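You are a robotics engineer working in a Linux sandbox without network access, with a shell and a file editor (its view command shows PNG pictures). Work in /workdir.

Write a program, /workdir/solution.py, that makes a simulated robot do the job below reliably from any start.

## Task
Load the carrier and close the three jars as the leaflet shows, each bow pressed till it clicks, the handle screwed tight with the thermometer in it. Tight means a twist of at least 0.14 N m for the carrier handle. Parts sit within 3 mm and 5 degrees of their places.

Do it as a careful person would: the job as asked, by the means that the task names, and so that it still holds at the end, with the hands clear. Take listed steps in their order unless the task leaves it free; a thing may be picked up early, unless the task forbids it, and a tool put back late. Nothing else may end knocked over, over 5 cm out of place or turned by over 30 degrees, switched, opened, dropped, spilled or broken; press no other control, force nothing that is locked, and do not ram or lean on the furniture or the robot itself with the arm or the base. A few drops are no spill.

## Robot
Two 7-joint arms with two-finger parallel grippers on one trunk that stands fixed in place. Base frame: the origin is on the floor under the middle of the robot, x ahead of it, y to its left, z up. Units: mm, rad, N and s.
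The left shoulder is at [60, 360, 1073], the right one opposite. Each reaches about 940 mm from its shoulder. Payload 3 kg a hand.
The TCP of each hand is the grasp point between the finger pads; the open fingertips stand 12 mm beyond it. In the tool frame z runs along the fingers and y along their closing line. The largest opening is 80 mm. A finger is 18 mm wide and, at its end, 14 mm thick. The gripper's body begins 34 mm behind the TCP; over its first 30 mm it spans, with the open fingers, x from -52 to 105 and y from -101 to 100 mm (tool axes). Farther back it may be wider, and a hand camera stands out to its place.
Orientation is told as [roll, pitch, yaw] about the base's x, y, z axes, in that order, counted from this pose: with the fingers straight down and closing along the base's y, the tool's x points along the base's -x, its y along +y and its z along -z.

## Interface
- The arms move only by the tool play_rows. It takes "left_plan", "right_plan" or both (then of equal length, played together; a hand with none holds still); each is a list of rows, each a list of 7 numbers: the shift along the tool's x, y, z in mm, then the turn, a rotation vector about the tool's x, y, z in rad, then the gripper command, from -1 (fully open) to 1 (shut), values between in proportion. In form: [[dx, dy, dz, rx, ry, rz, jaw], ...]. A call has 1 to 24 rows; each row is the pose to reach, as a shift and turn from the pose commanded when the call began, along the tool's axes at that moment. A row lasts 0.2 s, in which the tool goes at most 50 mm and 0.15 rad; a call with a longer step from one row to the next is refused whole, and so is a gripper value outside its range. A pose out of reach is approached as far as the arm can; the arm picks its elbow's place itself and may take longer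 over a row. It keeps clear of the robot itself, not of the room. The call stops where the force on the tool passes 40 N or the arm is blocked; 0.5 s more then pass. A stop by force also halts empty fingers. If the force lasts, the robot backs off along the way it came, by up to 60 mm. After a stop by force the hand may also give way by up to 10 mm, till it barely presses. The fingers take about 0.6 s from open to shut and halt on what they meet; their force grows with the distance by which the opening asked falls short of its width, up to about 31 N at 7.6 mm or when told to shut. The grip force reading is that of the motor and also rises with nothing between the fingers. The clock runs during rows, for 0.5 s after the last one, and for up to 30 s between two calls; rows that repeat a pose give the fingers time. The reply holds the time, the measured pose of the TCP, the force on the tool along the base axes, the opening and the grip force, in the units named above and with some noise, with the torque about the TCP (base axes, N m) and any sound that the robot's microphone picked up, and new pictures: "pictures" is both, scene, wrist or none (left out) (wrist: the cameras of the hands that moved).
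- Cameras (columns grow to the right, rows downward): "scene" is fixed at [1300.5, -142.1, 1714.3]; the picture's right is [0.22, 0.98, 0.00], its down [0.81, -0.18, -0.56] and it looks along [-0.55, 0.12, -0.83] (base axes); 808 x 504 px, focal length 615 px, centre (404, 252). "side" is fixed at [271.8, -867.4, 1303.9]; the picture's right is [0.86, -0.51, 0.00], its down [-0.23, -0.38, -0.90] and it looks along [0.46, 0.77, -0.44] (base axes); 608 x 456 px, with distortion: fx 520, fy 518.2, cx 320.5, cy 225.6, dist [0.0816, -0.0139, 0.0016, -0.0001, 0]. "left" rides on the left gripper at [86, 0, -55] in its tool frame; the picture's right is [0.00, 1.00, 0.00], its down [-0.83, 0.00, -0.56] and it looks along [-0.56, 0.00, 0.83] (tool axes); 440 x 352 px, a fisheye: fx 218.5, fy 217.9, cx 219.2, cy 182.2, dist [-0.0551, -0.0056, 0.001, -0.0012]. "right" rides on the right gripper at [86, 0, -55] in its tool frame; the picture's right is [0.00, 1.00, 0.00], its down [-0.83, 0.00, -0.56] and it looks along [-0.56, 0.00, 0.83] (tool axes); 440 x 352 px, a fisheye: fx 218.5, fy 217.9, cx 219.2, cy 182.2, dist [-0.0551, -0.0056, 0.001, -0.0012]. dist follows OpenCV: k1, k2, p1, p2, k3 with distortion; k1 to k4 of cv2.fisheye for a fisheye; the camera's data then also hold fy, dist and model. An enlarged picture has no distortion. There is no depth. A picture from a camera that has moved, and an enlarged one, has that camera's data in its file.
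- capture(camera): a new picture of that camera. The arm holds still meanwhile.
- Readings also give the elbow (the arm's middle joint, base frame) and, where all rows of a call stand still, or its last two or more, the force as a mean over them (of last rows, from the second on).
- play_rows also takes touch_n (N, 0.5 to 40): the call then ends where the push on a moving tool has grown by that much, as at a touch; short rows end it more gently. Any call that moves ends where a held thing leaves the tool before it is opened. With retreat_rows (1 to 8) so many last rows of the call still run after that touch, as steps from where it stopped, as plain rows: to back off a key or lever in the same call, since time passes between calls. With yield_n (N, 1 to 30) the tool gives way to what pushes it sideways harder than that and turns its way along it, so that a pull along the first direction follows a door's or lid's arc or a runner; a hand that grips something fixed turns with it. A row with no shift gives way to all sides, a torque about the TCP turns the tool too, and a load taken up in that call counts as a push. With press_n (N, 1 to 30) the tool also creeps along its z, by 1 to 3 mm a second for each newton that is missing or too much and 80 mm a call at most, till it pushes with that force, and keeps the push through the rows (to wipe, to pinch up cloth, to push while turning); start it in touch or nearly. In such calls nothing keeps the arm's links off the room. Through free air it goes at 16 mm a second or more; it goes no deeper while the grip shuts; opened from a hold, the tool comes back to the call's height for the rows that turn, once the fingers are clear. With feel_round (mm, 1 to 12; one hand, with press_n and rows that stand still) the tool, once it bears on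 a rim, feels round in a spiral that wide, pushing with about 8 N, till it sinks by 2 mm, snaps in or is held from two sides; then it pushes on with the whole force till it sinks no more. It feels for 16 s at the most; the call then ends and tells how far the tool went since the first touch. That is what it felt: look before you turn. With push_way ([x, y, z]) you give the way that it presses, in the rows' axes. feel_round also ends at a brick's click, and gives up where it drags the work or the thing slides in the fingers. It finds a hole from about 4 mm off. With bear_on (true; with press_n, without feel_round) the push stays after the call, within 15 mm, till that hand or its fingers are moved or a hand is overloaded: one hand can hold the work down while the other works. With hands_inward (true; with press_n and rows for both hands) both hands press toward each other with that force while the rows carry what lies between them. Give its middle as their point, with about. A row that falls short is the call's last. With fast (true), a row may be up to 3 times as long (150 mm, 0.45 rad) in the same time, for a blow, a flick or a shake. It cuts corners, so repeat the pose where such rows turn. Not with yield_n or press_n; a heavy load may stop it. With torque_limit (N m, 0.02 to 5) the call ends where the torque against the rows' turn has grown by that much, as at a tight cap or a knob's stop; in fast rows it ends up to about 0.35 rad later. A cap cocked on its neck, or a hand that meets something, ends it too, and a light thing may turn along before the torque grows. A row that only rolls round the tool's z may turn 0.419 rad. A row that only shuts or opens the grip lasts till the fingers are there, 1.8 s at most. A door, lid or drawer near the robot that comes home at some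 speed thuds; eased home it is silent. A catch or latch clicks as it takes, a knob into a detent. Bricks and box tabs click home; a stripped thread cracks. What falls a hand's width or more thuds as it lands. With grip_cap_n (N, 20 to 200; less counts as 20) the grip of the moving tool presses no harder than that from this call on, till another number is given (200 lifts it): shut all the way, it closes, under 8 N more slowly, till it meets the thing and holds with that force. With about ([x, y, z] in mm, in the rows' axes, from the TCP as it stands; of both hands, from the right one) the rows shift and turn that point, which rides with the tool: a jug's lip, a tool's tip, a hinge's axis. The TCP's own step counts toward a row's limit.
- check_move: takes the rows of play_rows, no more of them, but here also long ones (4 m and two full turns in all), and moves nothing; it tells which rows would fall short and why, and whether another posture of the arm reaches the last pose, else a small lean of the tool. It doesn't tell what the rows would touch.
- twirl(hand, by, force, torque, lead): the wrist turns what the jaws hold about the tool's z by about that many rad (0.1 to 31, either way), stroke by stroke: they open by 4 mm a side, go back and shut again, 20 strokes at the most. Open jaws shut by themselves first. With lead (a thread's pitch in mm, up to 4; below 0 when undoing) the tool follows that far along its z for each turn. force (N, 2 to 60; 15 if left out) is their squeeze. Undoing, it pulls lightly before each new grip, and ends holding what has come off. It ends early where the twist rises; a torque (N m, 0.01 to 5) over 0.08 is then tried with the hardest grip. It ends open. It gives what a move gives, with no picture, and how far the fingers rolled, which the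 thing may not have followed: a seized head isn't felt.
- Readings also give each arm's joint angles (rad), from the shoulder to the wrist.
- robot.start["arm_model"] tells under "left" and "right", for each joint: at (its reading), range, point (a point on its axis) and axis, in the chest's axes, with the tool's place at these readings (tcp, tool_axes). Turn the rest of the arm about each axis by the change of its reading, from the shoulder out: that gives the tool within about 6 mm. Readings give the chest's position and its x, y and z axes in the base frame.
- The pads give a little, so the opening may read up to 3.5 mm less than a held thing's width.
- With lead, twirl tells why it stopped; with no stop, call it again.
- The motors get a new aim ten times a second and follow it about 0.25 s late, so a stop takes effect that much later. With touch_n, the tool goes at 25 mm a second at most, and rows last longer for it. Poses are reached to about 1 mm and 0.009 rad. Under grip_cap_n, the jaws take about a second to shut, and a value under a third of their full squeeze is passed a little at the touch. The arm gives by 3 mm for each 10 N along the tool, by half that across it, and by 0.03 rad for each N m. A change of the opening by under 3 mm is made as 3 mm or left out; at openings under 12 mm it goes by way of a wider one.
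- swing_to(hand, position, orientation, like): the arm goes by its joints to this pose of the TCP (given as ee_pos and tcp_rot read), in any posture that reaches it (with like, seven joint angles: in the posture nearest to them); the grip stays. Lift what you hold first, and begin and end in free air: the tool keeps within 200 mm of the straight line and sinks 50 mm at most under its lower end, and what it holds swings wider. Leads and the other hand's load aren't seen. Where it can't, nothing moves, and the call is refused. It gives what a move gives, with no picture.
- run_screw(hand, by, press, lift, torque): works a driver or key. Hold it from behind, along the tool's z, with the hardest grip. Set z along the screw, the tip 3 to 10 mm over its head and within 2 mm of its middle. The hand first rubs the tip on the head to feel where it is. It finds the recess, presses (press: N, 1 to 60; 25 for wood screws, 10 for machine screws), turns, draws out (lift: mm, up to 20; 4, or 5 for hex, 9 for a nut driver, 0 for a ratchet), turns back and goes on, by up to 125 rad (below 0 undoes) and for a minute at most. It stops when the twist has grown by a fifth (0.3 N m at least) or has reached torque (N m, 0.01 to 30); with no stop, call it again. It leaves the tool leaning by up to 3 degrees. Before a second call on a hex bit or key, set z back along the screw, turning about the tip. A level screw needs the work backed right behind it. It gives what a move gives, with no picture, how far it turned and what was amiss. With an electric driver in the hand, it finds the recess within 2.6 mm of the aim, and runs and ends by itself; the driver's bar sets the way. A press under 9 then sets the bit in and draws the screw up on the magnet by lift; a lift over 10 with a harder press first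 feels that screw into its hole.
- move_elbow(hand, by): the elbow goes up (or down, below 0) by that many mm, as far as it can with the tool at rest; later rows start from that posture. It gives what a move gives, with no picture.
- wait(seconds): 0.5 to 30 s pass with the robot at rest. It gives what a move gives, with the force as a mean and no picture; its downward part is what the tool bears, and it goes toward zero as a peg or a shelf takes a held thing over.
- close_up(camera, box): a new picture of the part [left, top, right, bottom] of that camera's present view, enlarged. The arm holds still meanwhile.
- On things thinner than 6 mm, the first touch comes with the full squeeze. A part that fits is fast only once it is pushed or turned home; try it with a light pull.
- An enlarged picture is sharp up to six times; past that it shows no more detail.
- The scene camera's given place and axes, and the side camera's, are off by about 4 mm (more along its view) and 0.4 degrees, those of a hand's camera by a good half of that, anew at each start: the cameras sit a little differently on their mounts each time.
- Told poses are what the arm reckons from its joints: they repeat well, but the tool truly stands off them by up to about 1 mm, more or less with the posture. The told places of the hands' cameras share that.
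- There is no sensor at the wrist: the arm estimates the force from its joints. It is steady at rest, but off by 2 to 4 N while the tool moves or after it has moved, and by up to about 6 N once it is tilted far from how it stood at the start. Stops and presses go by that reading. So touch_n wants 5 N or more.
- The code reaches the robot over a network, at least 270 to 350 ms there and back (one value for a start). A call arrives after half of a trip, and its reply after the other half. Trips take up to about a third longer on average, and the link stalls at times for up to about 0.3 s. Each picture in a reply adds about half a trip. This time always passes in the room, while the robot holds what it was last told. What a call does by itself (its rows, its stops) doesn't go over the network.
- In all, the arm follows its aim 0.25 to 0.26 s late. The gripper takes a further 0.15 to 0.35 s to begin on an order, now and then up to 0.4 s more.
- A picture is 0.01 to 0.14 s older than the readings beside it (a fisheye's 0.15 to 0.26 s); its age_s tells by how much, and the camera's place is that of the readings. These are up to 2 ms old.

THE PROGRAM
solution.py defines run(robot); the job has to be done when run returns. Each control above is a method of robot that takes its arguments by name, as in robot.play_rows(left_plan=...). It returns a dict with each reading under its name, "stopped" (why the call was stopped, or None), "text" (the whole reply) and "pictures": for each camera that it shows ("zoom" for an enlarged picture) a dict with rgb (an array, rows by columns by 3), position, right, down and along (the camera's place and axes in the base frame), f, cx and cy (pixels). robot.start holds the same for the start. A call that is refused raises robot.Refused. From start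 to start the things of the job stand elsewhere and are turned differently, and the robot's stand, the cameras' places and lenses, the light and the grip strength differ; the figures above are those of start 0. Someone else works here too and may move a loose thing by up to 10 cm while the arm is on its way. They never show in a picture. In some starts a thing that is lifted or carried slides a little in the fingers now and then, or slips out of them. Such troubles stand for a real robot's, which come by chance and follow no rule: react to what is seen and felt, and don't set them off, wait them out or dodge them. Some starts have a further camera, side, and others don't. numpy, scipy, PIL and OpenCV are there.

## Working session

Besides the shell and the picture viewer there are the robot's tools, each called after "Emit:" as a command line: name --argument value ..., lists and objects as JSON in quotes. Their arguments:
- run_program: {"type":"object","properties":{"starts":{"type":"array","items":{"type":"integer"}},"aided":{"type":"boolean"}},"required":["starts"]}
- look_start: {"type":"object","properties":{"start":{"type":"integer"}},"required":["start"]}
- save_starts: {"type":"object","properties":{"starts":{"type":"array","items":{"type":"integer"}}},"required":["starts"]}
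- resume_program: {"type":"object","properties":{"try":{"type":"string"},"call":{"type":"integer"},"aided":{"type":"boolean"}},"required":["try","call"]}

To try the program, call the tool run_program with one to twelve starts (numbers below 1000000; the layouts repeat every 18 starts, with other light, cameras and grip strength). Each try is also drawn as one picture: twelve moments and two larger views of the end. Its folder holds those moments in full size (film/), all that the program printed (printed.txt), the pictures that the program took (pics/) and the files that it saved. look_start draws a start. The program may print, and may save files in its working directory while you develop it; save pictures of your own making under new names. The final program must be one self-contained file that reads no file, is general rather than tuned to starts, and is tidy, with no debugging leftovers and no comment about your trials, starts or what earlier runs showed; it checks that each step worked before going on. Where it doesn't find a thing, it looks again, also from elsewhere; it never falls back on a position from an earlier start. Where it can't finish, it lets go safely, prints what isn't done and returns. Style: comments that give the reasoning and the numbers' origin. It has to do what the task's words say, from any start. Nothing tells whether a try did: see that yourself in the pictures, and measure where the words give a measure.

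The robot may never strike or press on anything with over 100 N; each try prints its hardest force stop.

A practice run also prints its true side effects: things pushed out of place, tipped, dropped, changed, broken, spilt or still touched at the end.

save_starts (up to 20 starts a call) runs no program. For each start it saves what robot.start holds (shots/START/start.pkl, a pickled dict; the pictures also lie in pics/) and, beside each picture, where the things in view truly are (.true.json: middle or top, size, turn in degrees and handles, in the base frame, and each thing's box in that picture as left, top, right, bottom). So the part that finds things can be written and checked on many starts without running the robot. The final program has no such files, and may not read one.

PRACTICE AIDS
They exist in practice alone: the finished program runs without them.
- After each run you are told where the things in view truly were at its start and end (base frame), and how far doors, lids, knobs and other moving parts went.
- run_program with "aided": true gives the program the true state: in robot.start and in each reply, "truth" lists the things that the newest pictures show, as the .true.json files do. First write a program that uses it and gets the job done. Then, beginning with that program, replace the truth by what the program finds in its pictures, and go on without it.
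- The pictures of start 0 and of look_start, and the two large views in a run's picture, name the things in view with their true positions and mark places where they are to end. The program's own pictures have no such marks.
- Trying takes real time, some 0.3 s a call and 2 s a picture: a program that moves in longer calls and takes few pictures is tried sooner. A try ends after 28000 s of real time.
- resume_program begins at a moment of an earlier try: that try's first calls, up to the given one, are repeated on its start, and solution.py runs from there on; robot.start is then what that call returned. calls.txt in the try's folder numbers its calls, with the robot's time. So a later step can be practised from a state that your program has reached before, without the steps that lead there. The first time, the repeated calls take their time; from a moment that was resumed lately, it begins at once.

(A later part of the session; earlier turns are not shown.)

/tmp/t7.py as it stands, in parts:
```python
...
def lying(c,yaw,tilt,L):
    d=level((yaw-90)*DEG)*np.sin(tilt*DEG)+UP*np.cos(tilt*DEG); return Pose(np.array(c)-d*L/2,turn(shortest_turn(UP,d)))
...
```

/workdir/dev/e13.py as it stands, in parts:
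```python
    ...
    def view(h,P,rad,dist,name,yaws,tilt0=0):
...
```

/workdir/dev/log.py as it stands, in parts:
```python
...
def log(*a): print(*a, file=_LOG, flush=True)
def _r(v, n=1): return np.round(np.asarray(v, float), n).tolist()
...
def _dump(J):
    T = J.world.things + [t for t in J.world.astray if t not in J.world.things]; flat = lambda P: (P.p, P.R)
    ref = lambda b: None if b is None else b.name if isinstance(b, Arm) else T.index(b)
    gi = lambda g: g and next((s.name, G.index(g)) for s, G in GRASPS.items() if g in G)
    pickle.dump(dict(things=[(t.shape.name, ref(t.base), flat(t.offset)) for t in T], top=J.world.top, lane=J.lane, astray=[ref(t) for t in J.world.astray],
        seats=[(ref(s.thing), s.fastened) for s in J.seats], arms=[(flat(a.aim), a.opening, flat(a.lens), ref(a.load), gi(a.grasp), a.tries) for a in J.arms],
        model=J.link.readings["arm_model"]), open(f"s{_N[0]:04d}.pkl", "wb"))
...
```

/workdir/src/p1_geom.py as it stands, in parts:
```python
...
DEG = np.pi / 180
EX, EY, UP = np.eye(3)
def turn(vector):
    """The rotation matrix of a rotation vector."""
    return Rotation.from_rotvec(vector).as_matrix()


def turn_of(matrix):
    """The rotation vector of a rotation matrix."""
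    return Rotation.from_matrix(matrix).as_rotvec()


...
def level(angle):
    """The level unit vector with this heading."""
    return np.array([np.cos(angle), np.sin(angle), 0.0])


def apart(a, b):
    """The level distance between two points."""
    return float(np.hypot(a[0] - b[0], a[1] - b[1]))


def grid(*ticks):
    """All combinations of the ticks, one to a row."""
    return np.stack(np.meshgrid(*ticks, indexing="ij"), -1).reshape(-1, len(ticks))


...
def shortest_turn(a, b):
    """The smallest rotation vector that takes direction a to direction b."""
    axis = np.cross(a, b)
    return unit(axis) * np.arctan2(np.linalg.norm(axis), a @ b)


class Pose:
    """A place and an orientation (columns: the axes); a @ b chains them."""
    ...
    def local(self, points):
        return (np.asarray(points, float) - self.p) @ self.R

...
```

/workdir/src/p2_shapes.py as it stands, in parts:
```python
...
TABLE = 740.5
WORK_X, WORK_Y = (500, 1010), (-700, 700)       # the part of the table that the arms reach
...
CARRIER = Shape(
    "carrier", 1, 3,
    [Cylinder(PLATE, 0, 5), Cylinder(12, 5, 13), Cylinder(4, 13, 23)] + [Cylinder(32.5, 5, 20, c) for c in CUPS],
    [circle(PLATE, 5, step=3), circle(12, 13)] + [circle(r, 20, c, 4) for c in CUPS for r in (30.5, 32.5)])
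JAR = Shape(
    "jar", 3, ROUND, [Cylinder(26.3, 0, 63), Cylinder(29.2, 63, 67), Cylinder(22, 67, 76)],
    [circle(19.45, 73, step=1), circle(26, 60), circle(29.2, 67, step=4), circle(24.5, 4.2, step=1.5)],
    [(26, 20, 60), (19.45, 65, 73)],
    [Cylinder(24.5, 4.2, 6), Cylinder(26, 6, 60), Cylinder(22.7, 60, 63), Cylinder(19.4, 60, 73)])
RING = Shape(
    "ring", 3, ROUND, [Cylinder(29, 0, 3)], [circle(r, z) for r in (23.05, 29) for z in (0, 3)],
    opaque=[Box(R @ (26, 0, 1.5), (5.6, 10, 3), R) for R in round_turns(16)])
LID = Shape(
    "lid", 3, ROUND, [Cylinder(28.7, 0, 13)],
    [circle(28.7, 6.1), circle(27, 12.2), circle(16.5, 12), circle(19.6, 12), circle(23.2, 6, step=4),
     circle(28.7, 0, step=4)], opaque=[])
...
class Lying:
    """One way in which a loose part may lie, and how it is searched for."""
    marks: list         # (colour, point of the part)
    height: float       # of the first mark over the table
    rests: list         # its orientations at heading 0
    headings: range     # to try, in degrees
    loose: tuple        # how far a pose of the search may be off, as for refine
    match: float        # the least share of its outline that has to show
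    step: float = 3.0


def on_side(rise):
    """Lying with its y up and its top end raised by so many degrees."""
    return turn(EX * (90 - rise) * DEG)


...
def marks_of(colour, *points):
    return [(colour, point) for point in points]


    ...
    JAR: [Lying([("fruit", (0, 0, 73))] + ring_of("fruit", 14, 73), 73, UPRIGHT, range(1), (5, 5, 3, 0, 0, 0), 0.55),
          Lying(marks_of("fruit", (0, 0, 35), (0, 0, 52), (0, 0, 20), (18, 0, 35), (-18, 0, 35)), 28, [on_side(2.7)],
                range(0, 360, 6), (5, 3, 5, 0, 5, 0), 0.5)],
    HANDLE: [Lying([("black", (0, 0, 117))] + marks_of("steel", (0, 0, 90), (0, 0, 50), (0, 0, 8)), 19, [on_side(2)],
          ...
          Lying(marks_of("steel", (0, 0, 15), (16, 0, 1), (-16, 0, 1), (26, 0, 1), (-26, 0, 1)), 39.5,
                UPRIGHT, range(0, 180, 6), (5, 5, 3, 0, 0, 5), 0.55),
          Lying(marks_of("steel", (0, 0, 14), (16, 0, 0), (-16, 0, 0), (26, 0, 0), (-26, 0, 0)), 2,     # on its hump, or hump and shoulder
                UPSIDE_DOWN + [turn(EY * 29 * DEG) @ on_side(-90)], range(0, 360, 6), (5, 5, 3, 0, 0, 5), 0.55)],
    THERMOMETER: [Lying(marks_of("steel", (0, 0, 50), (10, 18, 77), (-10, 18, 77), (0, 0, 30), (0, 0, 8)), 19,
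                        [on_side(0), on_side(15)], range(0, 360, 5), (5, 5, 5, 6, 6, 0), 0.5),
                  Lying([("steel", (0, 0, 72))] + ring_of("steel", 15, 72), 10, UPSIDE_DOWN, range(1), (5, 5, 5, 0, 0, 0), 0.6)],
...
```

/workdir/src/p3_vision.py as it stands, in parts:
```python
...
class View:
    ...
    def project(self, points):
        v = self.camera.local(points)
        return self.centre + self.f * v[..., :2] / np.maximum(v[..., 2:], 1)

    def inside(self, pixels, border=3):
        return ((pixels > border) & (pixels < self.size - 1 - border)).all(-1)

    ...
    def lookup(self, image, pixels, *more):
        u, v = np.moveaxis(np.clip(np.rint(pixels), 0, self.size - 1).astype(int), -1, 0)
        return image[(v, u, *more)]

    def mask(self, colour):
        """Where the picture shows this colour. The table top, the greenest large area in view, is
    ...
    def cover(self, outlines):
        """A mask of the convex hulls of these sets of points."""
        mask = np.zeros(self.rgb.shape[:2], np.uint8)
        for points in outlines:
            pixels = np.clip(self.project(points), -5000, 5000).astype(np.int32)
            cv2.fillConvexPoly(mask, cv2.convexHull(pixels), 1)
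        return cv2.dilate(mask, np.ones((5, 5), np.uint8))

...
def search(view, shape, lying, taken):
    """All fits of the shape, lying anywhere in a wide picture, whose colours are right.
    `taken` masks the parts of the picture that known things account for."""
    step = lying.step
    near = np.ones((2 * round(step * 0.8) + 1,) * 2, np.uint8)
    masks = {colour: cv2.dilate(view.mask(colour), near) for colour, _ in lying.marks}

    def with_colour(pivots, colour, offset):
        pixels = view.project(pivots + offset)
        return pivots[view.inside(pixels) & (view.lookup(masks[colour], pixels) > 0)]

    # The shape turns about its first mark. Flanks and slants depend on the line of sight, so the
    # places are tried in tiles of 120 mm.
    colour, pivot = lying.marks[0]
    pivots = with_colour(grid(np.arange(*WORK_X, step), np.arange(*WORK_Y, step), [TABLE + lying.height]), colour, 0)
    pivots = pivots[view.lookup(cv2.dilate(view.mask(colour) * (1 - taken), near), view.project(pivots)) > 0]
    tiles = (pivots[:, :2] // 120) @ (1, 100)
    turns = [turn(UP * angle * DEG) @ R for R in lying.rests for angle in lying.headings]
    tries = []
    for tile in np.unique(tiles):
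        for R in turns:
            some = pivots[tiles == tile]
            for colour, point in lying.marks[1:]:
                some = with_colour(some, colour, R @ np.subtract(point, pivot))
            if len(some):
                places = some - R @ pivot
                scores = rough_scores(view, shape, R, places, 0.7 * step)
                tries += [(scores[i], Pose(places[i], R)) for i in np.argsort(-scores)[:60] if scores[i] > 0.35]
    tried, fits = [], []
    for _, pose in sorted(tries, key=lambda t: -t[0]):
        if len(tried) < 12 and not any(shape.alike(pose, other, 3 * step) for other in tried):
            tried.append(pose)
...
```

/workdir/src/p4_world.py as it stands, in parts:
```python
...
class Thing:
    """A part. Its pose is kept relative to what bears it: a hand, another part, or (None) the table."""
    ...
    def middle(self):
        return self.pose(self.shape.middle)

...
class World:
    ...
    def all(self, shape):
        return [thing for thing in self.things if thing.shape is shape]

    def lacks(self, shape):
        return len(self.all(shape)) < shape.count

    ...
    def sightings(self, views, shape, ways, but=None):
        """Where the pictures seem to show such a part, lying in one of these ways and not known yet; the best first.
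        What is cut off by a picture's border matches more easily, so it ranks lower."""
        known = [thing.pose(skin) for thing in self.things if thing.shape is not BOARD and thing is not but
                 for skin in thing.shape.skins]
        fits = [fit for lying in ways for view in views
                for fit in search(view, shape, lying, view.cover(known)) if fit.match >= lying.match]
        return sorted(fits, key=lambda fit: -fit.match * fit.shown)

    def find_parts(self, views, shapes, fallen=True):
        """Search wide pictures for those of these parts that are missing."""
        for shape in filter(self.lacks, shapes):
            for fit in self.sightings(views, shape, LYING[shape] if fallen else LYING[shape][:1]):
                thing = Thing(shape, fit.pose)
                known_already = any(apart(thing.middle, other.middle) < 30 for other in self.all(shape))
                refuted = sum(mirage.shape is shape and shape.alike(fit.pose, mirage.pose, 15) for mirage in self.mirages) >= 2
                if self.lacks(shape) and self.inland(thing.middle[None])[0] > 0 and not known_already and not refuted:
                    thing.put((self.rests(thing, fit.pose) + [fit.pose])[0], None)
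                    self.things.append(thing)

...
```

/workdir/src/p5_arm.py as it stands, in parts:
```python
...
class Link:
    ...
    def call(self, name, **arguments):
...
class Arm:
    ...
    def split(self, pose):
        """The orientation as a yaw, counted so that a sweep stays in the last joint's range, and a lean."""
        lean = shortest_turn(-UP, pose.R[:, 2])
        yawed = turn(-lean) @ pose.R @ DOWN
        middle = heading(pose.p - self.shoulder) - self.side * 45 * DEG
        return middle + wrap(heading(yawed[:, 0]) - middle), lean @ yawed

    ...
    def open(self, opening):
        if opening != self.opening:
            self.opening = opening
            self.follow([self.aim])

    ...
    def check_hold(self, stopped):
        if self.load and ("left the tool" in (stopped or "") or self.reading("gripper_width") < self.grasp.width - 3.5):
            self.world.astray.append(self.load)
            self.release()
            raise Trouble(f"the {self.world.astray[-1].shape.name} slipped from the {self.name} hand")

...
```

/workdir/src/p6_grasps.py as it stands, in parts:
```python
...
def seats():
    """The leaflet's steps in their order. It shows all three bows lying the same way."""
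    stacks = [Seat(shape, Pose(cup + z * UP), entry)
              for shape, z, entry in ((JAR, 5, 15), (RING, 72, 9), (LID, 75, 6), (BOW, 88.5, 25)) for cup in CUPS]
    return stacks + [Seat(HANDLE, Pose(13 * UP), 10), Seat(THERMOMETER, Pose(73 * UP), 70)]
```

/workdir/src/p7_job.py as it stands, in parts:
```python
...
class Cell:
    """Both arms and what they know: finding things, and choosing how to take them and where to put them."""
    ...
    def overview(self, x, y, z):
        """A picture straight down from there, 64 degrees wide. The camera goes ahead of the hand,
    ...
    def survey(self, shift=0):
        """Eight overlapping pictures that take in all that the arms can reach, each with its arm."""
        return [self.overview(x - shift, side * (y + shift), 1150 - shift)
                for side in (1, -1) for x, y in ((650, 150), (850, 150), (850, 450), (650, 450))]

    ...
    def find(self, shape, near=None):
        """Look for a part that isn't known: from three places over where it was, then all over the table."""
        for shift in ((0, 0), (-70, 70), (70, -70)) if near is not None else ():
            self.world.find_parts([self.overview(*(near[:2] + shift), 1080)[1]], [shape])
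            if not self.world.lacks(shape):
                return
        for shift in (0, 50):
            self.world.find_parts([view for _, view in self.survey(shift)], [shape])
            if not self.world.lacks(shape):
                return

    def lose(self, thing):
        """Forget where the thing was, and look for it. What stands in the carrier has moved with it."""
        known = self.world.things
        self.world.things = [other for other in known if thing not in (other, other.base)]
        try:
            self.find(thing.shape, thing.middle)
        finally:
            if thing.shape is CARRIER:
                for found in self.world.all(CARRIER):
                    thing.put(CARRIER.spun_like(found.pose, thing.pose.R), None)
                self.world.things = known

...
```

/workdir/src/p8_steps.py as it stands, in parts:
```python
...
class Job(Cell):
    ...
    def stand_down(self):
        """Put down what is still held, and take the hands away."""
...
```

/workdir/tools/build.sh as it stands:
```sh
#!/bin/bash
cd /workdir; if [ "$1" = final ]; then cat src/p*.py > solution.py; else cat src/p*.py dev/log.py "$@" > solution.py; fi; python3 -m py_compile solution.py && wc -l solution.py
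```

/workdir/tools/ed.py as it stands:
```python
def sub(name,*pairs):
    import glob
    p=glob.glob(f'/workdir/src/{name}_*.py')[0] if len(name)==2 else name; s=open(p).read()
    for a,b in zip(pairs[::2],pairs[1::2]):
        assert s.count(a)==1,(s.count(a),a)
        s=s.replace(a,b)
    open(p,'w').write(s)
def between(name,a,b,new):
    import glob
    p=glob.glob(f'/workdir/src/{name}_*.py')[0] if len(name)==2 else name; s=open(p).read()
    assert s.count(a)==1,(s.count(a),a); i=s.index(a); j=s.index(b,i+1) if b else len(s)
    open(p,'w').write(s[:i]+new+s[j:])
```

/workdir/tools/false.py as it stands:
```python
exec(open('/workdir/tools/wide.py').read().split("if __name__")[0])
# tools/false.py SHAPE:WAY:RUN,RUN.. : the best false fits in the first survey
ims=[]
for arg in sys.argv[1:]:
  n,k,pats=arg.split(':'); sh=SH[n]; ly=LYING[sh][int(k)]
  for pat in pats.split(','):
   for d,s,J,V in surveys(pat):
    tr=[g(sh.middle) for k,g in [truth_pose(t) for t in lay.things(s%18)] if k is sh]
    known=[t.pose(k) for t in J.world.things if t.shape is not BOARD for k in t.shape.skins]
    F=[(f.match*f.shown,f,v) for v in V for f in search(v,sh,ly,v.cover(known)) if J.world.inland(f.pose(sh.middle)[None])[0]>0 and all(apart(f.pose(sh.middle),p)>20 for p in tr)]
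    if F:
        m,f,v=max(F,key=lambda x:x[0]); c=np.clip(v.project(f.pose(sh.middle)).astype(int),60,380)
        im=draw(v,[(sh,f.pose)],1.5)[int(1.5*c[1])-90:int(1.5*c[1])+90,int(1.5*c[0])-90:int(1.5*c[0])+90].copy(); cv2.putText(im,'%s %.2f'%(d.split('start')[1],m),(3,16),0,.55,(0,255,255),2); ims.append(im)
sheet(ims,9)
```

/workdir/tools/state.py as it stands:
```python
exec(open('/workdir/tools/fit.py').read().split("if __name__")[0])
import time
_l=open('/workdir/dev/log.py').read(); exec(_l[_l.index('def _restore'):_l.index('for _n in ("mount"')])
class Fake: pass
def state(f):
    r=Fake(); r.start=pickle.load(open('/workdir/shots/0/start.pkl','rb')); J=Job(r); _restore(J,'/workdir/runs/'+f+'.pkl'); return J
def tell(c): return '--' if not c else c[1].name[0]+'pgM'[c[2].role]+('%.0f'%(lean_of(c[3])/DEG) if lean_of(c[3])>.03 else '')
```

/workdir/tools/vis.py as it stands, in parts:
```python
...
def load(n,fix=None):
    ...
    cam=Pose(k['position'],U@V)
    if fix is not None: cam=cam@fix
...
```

View /tmp/m.png

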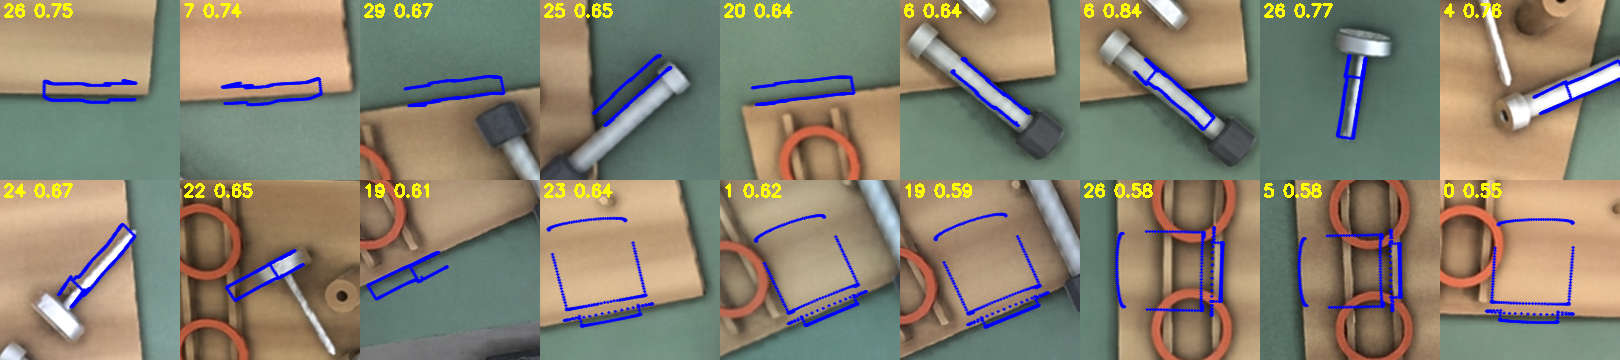

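```bash
cd /workdir; python3 - <<'E'
exec(open('/workdir/tools/ed.py').read())
between('p3','''    step = lying.step
    near = np.ones(''','''    tiles = (pivots''','''    step, scale = lying.step, view.f / (view.camera.p[2] - TABLE)

    def disc(radius):
        return cv2.getStructuringElement(cv2.MORPH_ELLIPSE, (2 * round(radius * scale) + 1,) * 2)

    def with_colour(pivots, mask, offset):
        pixels = view.project(pivots + offset)
        return pivots[view.inside(pixels) & (view.lookup(mask, pixels) > 0)]

    # The shape turns about its first mark. Flanks and slants depend on the line of sight, so the
    # places are tried in tiles of 120 mm.
    masks = {colour: cv2.dilate(view.mask(colour), disc(0.8 * step)) for colour, _ in lying.marks[1:]}
    colour, pivot = lying.marks[0]
    patches = cv2.morphologyEx(view.mask(colour) * (1 - taken), cv2.MORPH_OPEN, disc(lying.patch))
    pivots = grid(np.arange(*WORK_X, step), np.arange(*WORK_Y, step), [TABLE + lying.height])
    pivots = with_colour(pivots, cv2.dilate(patches, disc(lying.reach)), 0)
''')
sub('p3','''some = with_colour(some, colour, R''','''some = with_colour(some, masks[colour], R''',
'''cv2.dilate(mask, np.ones((5, 5), np.uint8))''','''cv2.dilate(mask, np.ones((7, 7), np.uint8))''')
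sub('p2','''    step: float = 3.0
''','''    step: float = 3.0
    patch: float = 0.0  # the first mark's colour has to fill a disc of this radius,
    reach: float = 2.5  # at most so far from the mark
''','''Lying(marks_of("fruit", (0, 0, 35), (0, 0, 52), (0, 0, 20), (18, 0, 35), (-18, 0, 35)), 28, [on_side(2.7)],
                range(0, 360, 6), (5, 3, 5, 0, 5, 0), 0.5)],''','''Lying([("rubber", (0, 0, 40))] + marks_of("fruit", (0, 0, 52), (0, 0, 20), (18, 0, 35), (-18, 0, 35)), 28,
                [on_side(2.7)], range(0, 360, 6), (5, 3, 5, 0, 5, 0), 0.5, patch=1, reach=24)],''',
'''range(0, 180, 6), (5, 5, 3, 0, 0, 5), 0.55),''','''range(0, 180, 6), (5, 5, 3, 0, 0, 5), 0.55, patch=3, reach=12),''',
'''range(0, 360, 6), (5, 5, 3, 0, 0, 5), 0.55)],''','''range(0, 360, 6), (5, 5, 3, 0, 0, 5), 0.55, patch=3, reach=12)],''',
'''(5, 5, 5, 6, 6, 0), 0.5),''','''(5, 5, 5, 6, 6, 0), 0.5, patch=1),''')
E
python3 tools/false.py $(cat /tmp/args) & (python3 tools/lost.py '031*' jar | cut -c10- | awk '/ 76[89]\]/'; python3 tools/lost.py '03[01]*' bow thermometer| cut -c10- > /tmp/l.txt; grep -v "| v[0-9]* \.[5-9][0-9]/- -/-\( -/-\)*$" /tmp/l.txt | cut -c1-130); wait
```

```text
10 | [653 189 768] | v40 .23/- .60/-
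3 | [639 187 769] | v28 -/- .60/- | v29 -/- .62/-
3 | [637 185 768] | v32 -/- .58/-
3 | [664 188 769] | v35 -/- .58/-
4 | [742 147 769] | v40 -/- .51/- | v41 -/- .65/- | v42 -/- .57/-
7 | [749 327 769] | v34 .25/- .65/-
7 | [782 338 768] | v37 .32/- .52/- | v38 -/- .68/-

20 | [650 104 746] | v95 .68/- .39/- .40/-
0 | [796 386 746] | v90 -/- -/- -/- | v91 -/.32 -/.29 -/- | v92 -/- -/- -/-
0 | [813 374 746] | v103 .76/- .32/- .35/-
0 | [858 357 746] | v106 .69/- .34/- .37/.32
0 | [874 352 746] | v109 .56/- .23/- .41/.38
0 | [800 361 746] | v114 .78/- .26/- .45/.27
1 | [571 310 746] | v84 -/.72 -/.41 -/.67
1 | [686 226 746] | v87 -/.70 -/.42 -/.44
1 | [687 227 746] | v90 .68/- .33/.36 .36/.75
1 | [663 229 746] | v93 .67/- .42/.35 .34/.66
1 | [592 289 746] | v97 -/.57 -/.52 -/.48
1 | [607 283 746] | v102 .74/- .38/- .43/-
1 | [802 484 746] | v112 .66/- .38/- .41/.32
1 | [584  92 746] | v118 .70/.31 .23/.48 .33/.47
1 | [582  87 746] | v121 .77/.27 .38/.40 .36/.38
1 | [562  80 746] | v124 .63/.36 .33/.30 .39/.38
1 | [699 105 749] | v136 .76/.30 .27/.52 .47/.49
1 | [702 107 749] | v139 .63/.36 -/.52 .40/.50
10 | [657 328 746] | v86 .56/- .37/- .41/-
10 | [667  80 750] | v106 .53/.20 -/.55 .38/.53
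10 | [669  79 750] | v146 .54/- .40/.31 .42/.36
10 | [671  79 750] | v154 .50/.26 .30/.35 .42/.39
13 | [585 524 746] | v95 -/.76 -/.32 -/.39
13 | [763 471 746] | v107 .60/- .27/- .36/.42
13 | [640 156 746] | v122 .63/- .36/- .41/-
13 | [636 183 746] | v125 .65/- .36/- .32/-
13 | [638 185 746] | v128 .66/- .33/- .38/-
13 | [660 192 746] | v131 .64/- .31/.26 .31/-
13 | [663 228 746] | v134 .68/- .39/.30 -/-
2 | [600 141 746] | v122 -/.81 -/.39 -/.43
2 | [660 305 746] | v132 .88/- .25/- .28/-
2 | [782 343 760] | v142 -/- .66/- .85/.50
2 | [781 343 760] | v145 -/- .73/- .82/.36
2 | [776 339 746] | v148 .84/- .29/- .35/.33
2 | [677 371 746] | v151 .66/- .35/- .28/.36
2 | [678 370 746] | v154 .92/- .36/- .44/-
2 | [698 370 746] | v157 .87/- .35/.29 .40/-
3 | [618 262 746] | v96 .66/.52 .29/.41 .41/.57
3 | [622 277 746] | v99 .58/.44 .27/.19 .32/.31
3 | [644 410 746] | v109 .63/- .27/- .28/-
3 | [774 215 746] | v118 .58/- .23/.51 .31/.39
3 | [784 196 746] | v121 .65/.29 .46/.44 .38/.51
3 | [795 191 747] | v124 .61/.22 .25/.37 .33/.40
3 | [804 186 746] | v127 .62/.22 -/- .34/-
3 | [805 185 746] | v130 .69/.22 .42/- -/.73
3 | [781 217 746] | v135 .65/.32 .48/.32 .44/.51
5 | [820 398 746] | v101 -/.78 -/.32 -/.42
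5 | [729 464 746] | v111 .74/- .31/- .38/.42
5 | [596  91 746] | v115 .65/.25 .31/.38 .30/.40
5 | [650 205 746] | v120 .68/- .20/.33 .31/.48
5 | [701 213 746] | v123 .78/- .36/.45 .34/.55
6 | [600 441 746] | v143 -/.65 -/.33 -/.35
6 | [570 119 746] | v160 .75/- .35/- .35/-
6 | [647 206 746] | v165 .81/- .39/- .37/-
6 | [648 208 746] | v168 .71/- .34/.40 .39/-
6 | [677 248 746] | v171 .81/- .26/.26 .25/-
9 | [615  25 746] | v24 .64/- .24/- .32/-
9 | [752 312 759] | v117 -/- .77/- .78/.47
9 | [759 316 746] | v120 .63/- .33/- .40/-
9 | [747 281 746] | v123 .62/- .40/- .39/.52
er
1 | [ 774 -442  752] | v179 .51/.39 -/.46
1 | [ 802 -492  753] | v184 .66/.42 -/-
10 | [ 920 -385  781] | v198 -/- .75/-
2 | [ 836 -541  753] | v180 .57/.37 -/.29
3 | [ 620 -475  753] | v156 .60/- -/.39
3 | [ 591 -532  753] | v159 .68/.40 -/-
6 | [ 783 -670  753] | v208 -/- -/- | v209 -/- -/- | v210 .65/- -/.41
```

View /tmp/m.png

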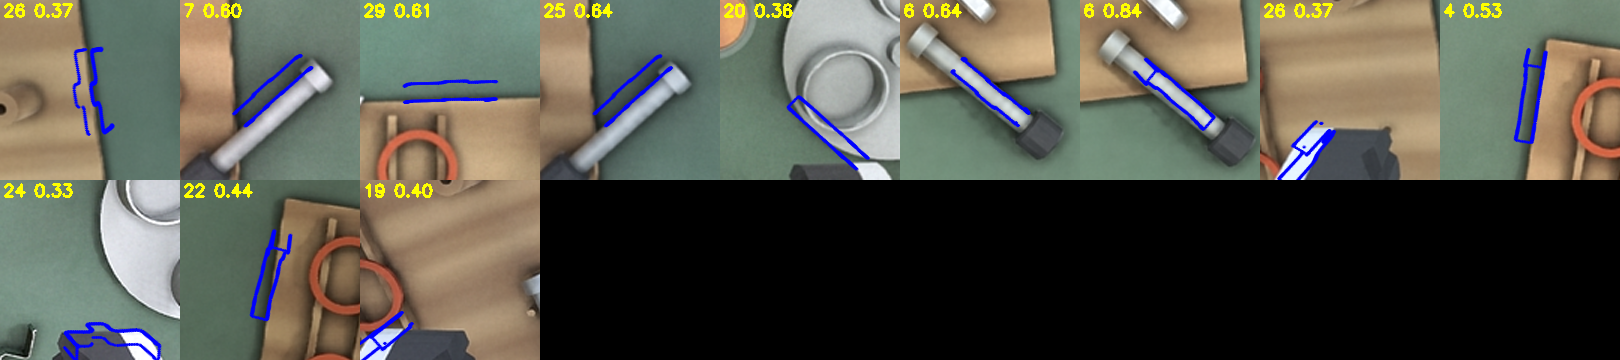

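```bash
cd /workdir; python3 - <<'E'
exec(open('/workdir/tools/ed.py').read())
sub('p2','''(5, 5, 3, 0, 0, 5), 0.55, patch=3, reach=12),''','''(5, 5, 3, 0, 0, 5), 0.6, patch=3, reach=12),''',
'''(5, 5, 3, 0, 0, 5), 0.55, patch=3, reach=12)],''','''(5, 5, 3, 0, 0, 5), 0.6, patch=3, reach=12)],''')
between('p4','''        fits = [fit for lying in ways''','''
    def find_parts''','''        fits = [(lying.match - fit.match * fit.shown, fit) for lying in ways for view in views
                for fit in search(view, shape, lying, view.cover(known)) if fit.match >= lying.match]
        return [fit for _, fit in sorted(fits, key=lambda ranked: ranked[0])]
''')
between('p7','''        """Look for a part that isn't known''','''    def lose''','''        """Look for a part that isn't known: from three places over where it was, then all over the table.
        Fallen parts are easily mistaken, so that search waits till there are pictures of everything."""
        views = []
        for shift in ((0, 0), (-70, 70), (70, -70)) if near is not None else ():
            views.append(self.overview(*(near[:2] + shift), 1080)[1])
            self.world.find_parts(views[-1:], [shape], fallen=False)
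            if not self.world.lacks(shape):
                return
        for shift in (0, 50):
            self.world.find_parts(views + [view for _, view in self.survey(shift)], [shape])
            if not self.world.lacks(shape):
                return

''')
E
cat > dev/drop2.py <<'E'

# ======== development only: let go of parts near the carrier; with the aid, the truth replaces a failed search
_RNG = np.random.default_rng(int(_time.time() * 1000) % 2 ** 31)
CHANCE = dict(jar=0.3, ring=0.7, lid=0.7, bow=0.0, handle=0, thermometer=0, carrier=0); NEAR = 170; UNTIL = 9
_PLAN = {}; _COUNT = {}
_grip0 = Arm.grip
def _grip(self, thing, grasp):
    _grip0(self, thing, grasp); _PLAN.pop(self.name, None)
    if _RNG.random() < CHANCE[thing.shape.name] and _COUNT.get(thing.shape, 0) < 4: _PLAN[self.name] = 1
Arm.grip = _grip
_follow0 = Arm.follow
def _follow(self, poses, **stops):
    if _PLAN.get(self.name) and self.load and not stops and len(poses) > 4 and "put_on" in _STAGE:
        c = _JOB[0].world.all(CARRIER)[0].middle
        ks = [k for k in range(3, min(len(poses) - 1, 20)) if apart((poses[k] @ self.load.offset)(self.load.shape.middle), c) < NEAR]
        if ks:
            del _PLAN[self.name]; _COUNT[self.load.shape] = _COUNT.get(self.load.shape, 0) + 1
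            k = max(1, int(_RNG.choice(ks)) - 2); poses = poses[:k + 4]; o = min(80, self.grasp.width + 6)
            rows = [[*self.aim.local(p.p).tolist(), *turn_of(self.aim.R.T @ p.R).tolist(), 1 if i < k else 1 - o / 40] for i, p in enumerate(poses)]
            log(f"DROP {self.load.shape.name} from {_r(self.load.middle, 0)} row {k}")
            self.link.call("play_rows", **{f"{self.name}_plan": rows}); self.aim = self.pose; self.opening = round(o)
            self.check_hold("left the tool")
    return _follow0(self, poses, **stops)
Arm.follow = _follow
_JOB = [None]; _init0 = Job.__init__
def _init(self, robot): _init0(self, robot); _JOB[0] = self
Job.__init__ = _init
def _true_pose(t):
    n = t["name"].split()[-1]; c = np.array(t["centre"], float); sh = {"apricots": JAR, "ring": RING, "lid": LID}.get(n)
    d = level((t["yaw"] - 90) * DEG) * np.sin(t["tilt"] * DEG) + UP * np.cos(t["tilt"] * DEG)
    return sh, sh and Pose(c - d * t["size"][2] / 2, turn(shortest_turn(UP, d) if t["tilt"] < 179 else EX * np.pi))
_find0 = Cell.find
def _find(self, shape, near=None):
    if near is None or "truth" not in self.link.readings or shape not in (JAR, RING, LID): return _find0(self, shape, near)
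    W = self.world; before = W.all(shape); views = []; seen = []; c = W.all(CARRIER)[0].middle
    for shift in ((0, 0), (-70, 70), (70, -70)):
        views.append(self.overview(*(near[:2] + shift), 1080)[1]); tr = self.link.readings["truth"]
        seen += tr["things"] if isinstance(tr, dict) else tr
        lost = [(t, P) for t in seen for sh, P in [_true_pose(t)] if sh is shape and all(np.linalg.norm(P(shape.middle) - o.middle) > 6 for o in before)]
        W.find_parts(views[-1:], [shape], fallen=False)
        if not W.lacks(shape) and lost and apart(lost[0][1](shape.middle), c) > 130: break
    if W.lacks(shape): W.find_parts(views, [shape])
    if not lost: log("TRUTH none"); return W.lacks(shape) and _find0(self, shape)
    t, P = lost[0]; new = [o for o in W.all(shape) if o not in before]
    ok = new and apart(new[0].middle, P(shape.middle)) < 10 and abs(new[0].middle[2] - P(shape.middle)[2]) < 12
    log(f"TRUTH {shape.name} {_r(t['centre'], 0)} tilt={t['tilt']} r={apart(t['centre'], c):.0f} {'found' if ok else 'MISS'} v{views[0].n}")
    _dump(self); pickle.dump(dict(shape=shape.name, pose=(P.p, P.R), views=[v.n for v in views], state=_N[0], truth=seen), open(f"t{_N[0]:04d}.pkl", "wb"))
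    if not ok:
        W.things = [o for o in W.things if o not in new] + [Thing(shape, P)]
Cell.find = _find
_persist0 = Job.persist
def _persist(self, step):
    try: _persist0(self, step)
    except Trouble as t:
        seat = next(s for s in self.seats if not s.thing); log("GAVE UP", seat.shape.name)
        if seat.shape is JAR: raise
        self.stand_down(); seat.thing = Thing(seat.shape, Pose()); self.world.astray = []
        if seat.shape is RING and all(s.thing for s in self.seats[3:6]): return
        raise
Job.persist = _persist
E
tools/build.sh dev/drop2.py
```

```text
1883 solution.py
```

Emit:
run_program --starts '[0,2,4,7]' --aided true

```text
start 0: the program ran to its end; ended at 2634 s after 873 calls; force stops 0; side effects: none; picture: runs/032_start0/film.png
truly, at the start (base frame, mm): jar carrier middle [787.0, -53.0, 751.0], turned -88.0 degrees; small jar of apricots middle [745.0, 103.0, 778.0], turned 71.0 degrees; rubber ring middle [663.0, -249.0, 758.0], turned -91.0 degrees; glass lid middle [589.0, 86.0, 746.0], turned 49.0 degrees; small jar of apricots middle [593.0, 432.0, 778.0], turned 124.0 degrees; rubber ring middle [753.0, -251.0, 758.0], turned -91.0 degrees; glass lid middle [858.0, 108.0, 746.0], turned 125.0 degrees; small jar of apricots middle [812.0, 251.0, 778.0], turned 21.0 degrees; rubber ring middle [843.0, -252.0, 758.0], turned -91.0 degrees; glass lid middle [633.0, 305.0, 746.0], turned -27.0 degrees; dial thermometer middle [767.0, -327.0, 769.0], turned 1.0 degrees; spring bow middle [682.0, 213.0, 746.0], turned -99.0 degrees; spring bow middle [701.0, 436.0, 746.0], turned 176.0 degrees; spring bow middle [793.0, 384.0, 746.0], turned -134.0 degrees; carrier handle middle [875.0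, -471.0, 754.0], turned -85.0 degrees; draining board middle [753.0, -306.0, 765.0], turned -91.0 degrees
truly, at the end (base frame, mm): jar carrier middle [671.0, -42.0, 751.0], turned -91.0 degrees; small jar of apricots middle [728.0, -43.0, 783.0], turned 169.0 degrees; rubber ring middle [646.0, -165.0, 741.0], turned 93.0 degrees; glass lid middle [600.0, 560.0, 746.0], turned 49.0 degrees; small jar of apricots middle [643.0, -90.0, 783.0], turned 124.0 degrees; rubber ring middle [686.0, -149.0, 746.0], turned -133.0 degrees; glass lid middle [778.0, 561.0, 746.0], turned 125.0 degrees; small jar of apricots middle [644.0, 7.0, 783.0], turned 17.0 degrees; rubber ring middle [642.0, -91.0, 813.0], turned -153.0 degrees; glass lid middle [633.0, 305.0, 746.0], turned -27.0 degrees; dial thermometer middle [700.0, -560.0, 752.0], turned -2.0 degrees; spring bow middle [739.0, 179.0, 746.0], turned -85.0 degrees; spring bow middle [701.0, 436.0, 746.0], turned 176.0 degrees; spring bow middle [793.0, 384.0, 746.0], turned -134.0 degrees; carrier handle middle [875.0, -471.0, 754.0], turned -85.0 degrees; draining board middle [753.0, -306.0, 765.0], turned -91.0 degrees
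again: the jar slipped from the left hand
again: the ring slipped from the right hand
again: the ring slipped from the right hand
again: the ring slipped from the right hand
again: the ring slipped from the right hand
stopped: a step fails again and again
 "solution.py", line 1803, in _g
    _dump(self); return _f(self, *a)
    ~~~~~^^^^^^
  File "solution.py", line 1789, in _dump
    seats=[(ref(s.thing), s.fastened) for s in J.seats], arms=[(flat(a.aim), a.opening, flat(a.lens), ref(a.load), gi(a.grasp), a.tries) for a in J.arms],
            ~~~^^^^^^^^^
  File "solution.py", line 1786, in <lambda>
    ref = lambda b: None if b is None else b.name if isinstance(b, Arm) else T.index(b)
                                                                             ~~~~~~~^^^
ValueError: <<run_path>.Thing object at 0x7fcb6386a750> is not in list

start 2: the program ran to its end; ended at 1600 s after 723 calls; force stops 1, the hardest at 40 N; side effects: none; picture: runs/032_start2/film.png
truly, at the start (base frame, mm): jar carrier middle [739.0, -105.0, 751.0], turned -89.0 degrees; small jar of apricots middle [589.0, -139.0, 778.0], turned -124.0 degrees; rubber ring middle [625.0, -274.0, 758.0], turned -89.0 degrees; glass lid middle [658.0, 326.0, 746.0], turned -69.0 degrees; small jar of apricots middle [587.0, 57.0, 778.0], turned -74.0 degrees; rubber ring middle [715.0, -273.0, 758.0], turned -89.0 degrees; glass lid middle [827.0, 194.0, 746.0], turned 118.0 degrees; small jar of apricots middle [779.0, 61.0, 778.0], turned 68.0 degrees; rubber ring middle [805.0, -271.0, 758.0], turned -89.0 degrees; glass lid middle [700.0, 167.0, 746.0], turned -92.0 degrees; dial thermometer middle [821.0, -522.0, 761.0], turned -76.0 degrees; spring bow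 middle [588.0, -42.0, 746.0], turned -90.0 degrees; spring bow middle [639.0, 245.0, 746.0], turned -5.0 degrees; spring bow middle [784.0, 333.0, 746.0], turned 82.0 degrees; carrier handle middle [872.0, -422.0, 758.0], turned -145.0 degrees; draining board middle [716.0, -328.0, 765.0], turned -89.0 degrees
truly, at the end (base frame, mm): jar carrier middle [656.0, -63.0, 751.0], turned -92.0 degrees; small jar of apricots middle [628.0, -111.0, 783.0], turned -141.0 degrees; rubber ring middle [627.0, -153.0, 766.0], turned -88.0 degrees; glass lid middle [658.0, 326.0, 746.0], turned -69.0 degrees; small jar of apricots middle [630.0, -13.0, 783.0], turned -61.0 degrees; rubber ring middle [627.0, -111.0, 813.0], turned -103.0 degrees; glass lid middle [827.0, 194.0, 746.0], turned 118.0 degrees; small jar of apricots middle [713.0, -65.0, 783.0], turned 81.0 degrees; rubber ring middle [630.0, -13.0, 813.0], turned -111.0 degrees; glass lid middle [700.0, 167.0, 746.0], turned -92.0 degrees; dial thermometer middle [821.0, -522.0, 761.0], turned -76.0 degrees; spring bow middle [606.0, 140.0, 746.0], turned -90.0 degrees; spring bow middle [639.0, 245.0, 746.0], turned -5.0 degrees; spring bow middle [784.0, 333.0, 746.0], turned 82.0 degrees; carrier handle middle [872.0, -422.0, 758.0], turned -145.0 degrees; draining board middle [716.0, -328.0, 765.0], turned -89.0 degrees
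again: the ring slipped from the right hand
again: the ring slipped from the right hand
again: the ring slipped from the right hand
again: the ring slipped from the right hand
again: the ring slipped from the right hand
 "solution.py", line 1803, in _g
    _dump(self); return _f(self, *a)
    ~~~~~^^^^^^
  File "solution.py", line 1789, in _dump
    seats=[(ref(s.thing), s.fastened) for s in J.seats], arms=[(flat(a.aim), a.opening, flat(a.lens), ref(a.load), gi(a.grasp), a.tries) for a in J.arms],
            ~~~^^^^^^^^^
  File "solution.py", line 1786, in <lambda>
    ref = lambda b: None if b is None else b.name if isinstance(b, Arm) else T.index(b)
                                                                             ~~~~~~~^^^
ValueError: <<run_path>.Thing object at 0x7fc3fa621b50> is not in list

start 4: the program ran to its end; ended at 988 s after 441 calls; force stops 0; side effects: none; picture: runs/032_start4/film.png
truly, at the start (base frame, mm): jar carrier middle [776.0, 34.0, 751.0], turned -97.0 degrees; small jar of apricots middle [685.0, 425.0, 778.0], turned 15.0 degrees; rubber ring middle [637.0, -186.0, 758.0], turned -98.0 degrees; glass lid middle [587.0, 31.0, 746.0], turned -33.0 degrees; small jar of apricots middle [794.0, 200.0, 778.0], turned 142.0 degrees; rubber ring middle [726.0, -199.0, 758.0], turned -98.0 degrees; glass lid middle [631.0, 335.0, 746.0], turned 0.0 degrees; small jar of apricots middle [678.0, 219.0, 778.0], turned 25.0 degrees; rubber ring middle [815.0, -212.0, 758.0], turned -98.0 degrees; glass lid middle [765.0, 294.0, 746.0], turned -102.0 degrees; dial thermometer middle [758.0, -286.0, 769.0], turned 111.0 degrees; spring bow middle [770.0, 510.0, 746.0], turned -93.0 degrees; spring bow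 middle [563.0, 426.0, 746.0], turned -100.0 degrees; spring bow middle [807.0, 384.0, 746.0], turned -129.0 degrees; carrier handle middle [725.0, -363.0, 757.0], turned 23.0 degrees; draining board middle [718.0, -253.0, 765.0], turned -98.0 degrees
truly, at the end (base frame, mm): jar carrier middle [683.0, -21.0, 751.0], turned -101.0 degrees; small jar of apricots middle [685.0, 425.0, 778.0], turned 15.0 degrees; rubber ring middle [637.0, -186.0, 758.0], turned -98.0 degrees; glass lid middle [619.0, 120.0, 746.0], turned -46.0 degrees; small jar of apricots middle [794.0, 200.0, 778.0], turned 142.0 degrees; rubber ring middle [726.0, -199.0, 758.0], turned -98.0 degrees; glass lid middle [631.0, 335.0, 746.0], turned 0.0 degrees; small jar of apricots middle [651.0, -75.0, 782.0], turned 2.0 degrees; rubber ring middle [815.0, -212.0, 758.0], turned -98.0 degrees; glass lid middle [765.0, 294.0, 746.0], turned -102.0 degrees; dial thermometer middle [758.0, -286.0, 769.0], turned 111.0 degrees; spring bow middle [770.0, 510.0, 746.0], turned -93.0 degrees; spring bow middle [563.0, 426.0, 746.0], turned -100.0 degrees; spring bow middle [807.0, 384.0, 746.0], turned -129.0 degrees; carrier handle middle [725.0, -363.0, 757.0], turned 23.0 degrees; draining board middle [718.0, -253.0, 765.0], turned -98.0 degrees
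again: the lid isn't between the fingers
again: the jar slipped from the left hand
again: the jar slipped from the right hand
stopped: a step fails again and again
not done: jar, jar, jar, ring, ring, ring, lid, lid, lid, bow, bow, bow, handle, thermometer

start 7: the program ran to its end; ended at 1557 s after 576 calls; force stops 0; side effects: none; picture: runs/032_start7/film.png
truly, at the start (base frame, mm): jar carrier middle [781.0, 24.0, 751.0], turned -87.0 degrees; small jar of apricots middle [605.0, 203.0, 778.0], turned 12.0 degrees; rubber ring middle [679.0, -162.0, 758.0], turned -96.0 degrees; glass lid middle [594.0, 445.0, 746.0], turned 87.0 degrees; small jar of apricots middle [624.0, 6.0, 778.0], turned -62.0 degrees; rubber ring middle [769.0, -171.0, 758.0], turned -96.0 degrees; glass lid middle [623.0, 307.0, 746.0], turned -72.0 degrees; small jar of apricots middle [820.0, 458.0, 778.0], turned 97.0 degrees; rubber ring middle [858.0, -180.0, 758.0], turned -96.0 degrees; glass lid middle [715.0, 407.0, 746.0], turned -14.0 degrees; dial thermometer middle [568.0, -184.0, 761.0], turned -59.0 degrees; spring bow middle [784.0, 197.0, 746.0], turned 102.0 degrees; spring bow middle [788.0, 310.0, 746.0], turned -10.0 degrees; spring bow middle [877.0, 231.0, 746.0], turned -62.0 degrees; carrier handle middle [782.0, -358.0, 758.0], turned -145.0 degrees; draining board middle [763.0, -226.0, 765.0], turned -96.0 degrees
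truly, at the end (base frame, mm): jar carrier middle [679.0, 20.0, 751.0], turned -87.0 degrees; small jar of apricots middle [654.0, -30.0, 783.0], turned 15.0 degrees; rubber ring middle [671.0, -99.0, 748.0], turned -85.0 degrees; glass lid middle [594.0, 445.0, 746.0], turned 87.0 degrees; small jar of apricots middle [736.0, 23.0, 783.0], turned 2.0 degrees; rubber ring middle [690.0, -61.0, 766.0], turned -147.0 degrees; glass lid middle [623.0, 307.0, 746.0], turned -72.0 degrees; small jar of apricots middle [650.0, 66.0, 783.0], turned 100.0 degrees; rubber ring middle [860.0, -180.0, 758.0], turned -96.0 degrees; glass lid middle [715.0, 407.0, 746.0], turned -14.0 degrees; dial thermometer middle [568.0, -184.0, 761.0], turned -59.0 degrees; spring bow middle [784.0, 197.0, 746.0], turned 102.0 degrees; spring bow middle [788.0, 310.0, 746.0], turned -10.0 degrees; spring bow middle [877.0, 231.0, 746.0], turned -62.0 degrees; carrier handle middle [782.0, -358.0, 758.0], turned -145.0 degrees; draining board middle [765.0, -224.0, 765.0], turned -96.0 degrees
again: the ring slipped from the right hand
again: the ring slipped from the right hand
again: the ring slipped from the right hand
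again: the ring slipped from the right hand
stopped: a step fails again and again
 "solution.py", line 1803, in _g
    _dump(self); return _f(self, *a)
    ~~~~~^^^^^^
  File "solution.py", line 1789, in _dump
    seats=[(ref(s.thing), s.fastened) for s in J.seats], arms=[(flat(a.aim), a.opening, flat(a.lens), ref(a.load), gi(a.grasp), a.tries) for a in J.arms],
            ~~~^^^^^^^^^
  File "solution.py", line 1786, in <lambda>
    ref = lambda b: None if b is None else b.name if isinstance(b, Arm) else T.index(b)
                                                                             ~~~~~~~^^^
ValueError: <<run_path>.Thing object at 0x7f27a1298dd0> is not in list
```

```bash
cd /workdir; for s in 0 2 4 7; do echo "== $s"; grep "^TRUTH\|^GAVE\|GOT ring\|GOT jar\|^TROUBLE" runs/032_start$s/log.txt | grep -v slipped | sed -e 's/\.0\b//g; s/, /,/g; s/^ *//; s/ w=.*//' | cut -c1-80 | head -14; done
```

```text
== 0
GOT jar@[595,433,778] left role=0 spot=[0,0,50] lean=0
GOT jar@[746,104,778] left role=0 spot=[0,0,50] lean=0
TRUTH jar [791,98,778] tilt=0 r=182 found v26
GOT jar@[793,100,779] left role=0 spot=[0,0,50] lean=0
GOT jar@[814,252,778] left role=0 spot=[0,0,50] lean=0
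GOT ring@[664,-248,759] right role=0 spot=[0,26,1.5] lean=0
TRUTH ring [649,-187,748] tilt=167 r=148 found v41
GOT ring@[651,-188,751] right role=0 spot=[0,26,1.5] lean=8
TRUTH ring [647,-166,746] tilt=172 r=128 found v44
GOT ring@[754,-250,759] right role=0 spot=[0,26,1.5] lean=0
TRUTH ring [736,-222,757] tilt=15 r=192 found v49
GOT ring@[737,-221,762] right role=0 spot=[0,26,1.5] lean=10
TRUTH ring [646,-165,741] tilt=180 r=127 MISS v52
GOT ring@[844,-251,759] right role=0 spot=[0,26,1.5] lean=0
== 2
GOT jar@[591,-138,779] right role=0 spot=[0,0,50] lean=0
GOT jar@[588,56,779] left role=0 spot=[0,0,50] lean=0
GOT jar@[600,480,779] left role=0 spot=[0,0,50] lean=0
GOT jar@[601,-579,779] right role=0 spot=[0,0,50] lean=0
GOT jar@[780,61,779] left role=0 spot=[0,0,50] lean=0
GOT ring@[627,-274,759] right role=0 spot=[0,26,1.5] lean=0
TRUTH ring [628,-153,766] tilt=61 r=95 MISS v44
GOT ring@[717,-272,759] right role=0 spot=[0,26,1.5] lean=0
TRUTH ring [708,-139,746] tilt=171 r=91 found v49
GOT ring@[807,-271,759] right role=0 spot=[0,26,1.5] lean=0
TRUTH ring [768,-214,749] tilt=15 r=186 found v54
GOT ring@[770,-213,753] right role=0 spot=[0,26,1.5] lean=3
TRUTH ring [737,-172,744] tilt=5 r=134 found v57
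GOT ring@[738,-172,743] right role=0 spot=[0,26,1.5] lean=3
== 4
TROUBLE in pick after c40: the lid isn't between the fingers
TRUTH lid [619,120,746] tilt=0 r=178 found v17
GOT jar@[677,219,778] left role=0 spot=[0,0,50] lean=0
TRUTH jar [646,-39,798] tilt=0 r=40 MISS v23
GOT jar@[647,-40,799] right role=0 spot=[0,0,50] lean=0
TRUTH jar [651,-75,782] tilt=70 r=62 MISS v30
TRUTH jar [651,-75,782] tilt=70 r=62 MISS v34
TRUTH jar [651,-75,782] tilt=70 r=62 MISS v38
TRUTH jar [651,-75,782] tilt=70 r=62 MISS v42
TRUTH jar [651,-75,782] tilt=70 r=62 MISS v46
TRUTH jar [651,-75,782] tilt=70 r=62 MISS v50
TRUTH jar [651,-75,782] tilt=70 r=62 MISS v54
TRUTH jar [651,-75,782] tilt=70 r=62 MISS v58
TRUTH jar [651,-75,782] tilt=70 r=62 MISS v62
== 7
GOT jar@[625,5,779] left role=0 spot=[0,0,50] lean=0
GOT jar@[605,202,778] left role=0 spot=[0,0,50] lean=0
GOT jar@[681,579,778] left role=0 spot=[0,0,50] lean=0
GOT jar@[822,457,778] left role=0 spot=[0,0,50] lean=0
GOT ring@[681,-161,759] right role=0 spot=[0,26,1.5] lean=0
TRUTH ring [668,-104,749] tilt=15 r=124 found v40
GOT ring@[770,-170,759] right role=0 spot=[0,26,1.5] lean=0
TRUTH ring [727,-115,749] tilt=0 r=142 found v45
GOT ring@[728,-115,750] right role=0 spot=[0,26,1.5] lean=0
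TRUTH ring [729,-115,749] tilt=0 r=143 found v48
GOT ring@[730,-114,750] right role=0 spot=[0,26,1.5] lean=0
TRUTH ring [690,-61,766] tilt=50 r=81 MISS v51
TRUTH ring [690,-61,766] tilt=50 r=81 MISS v55
TRUTH ring [690,-61,766] tilt=50 r=81 MISS v59
```

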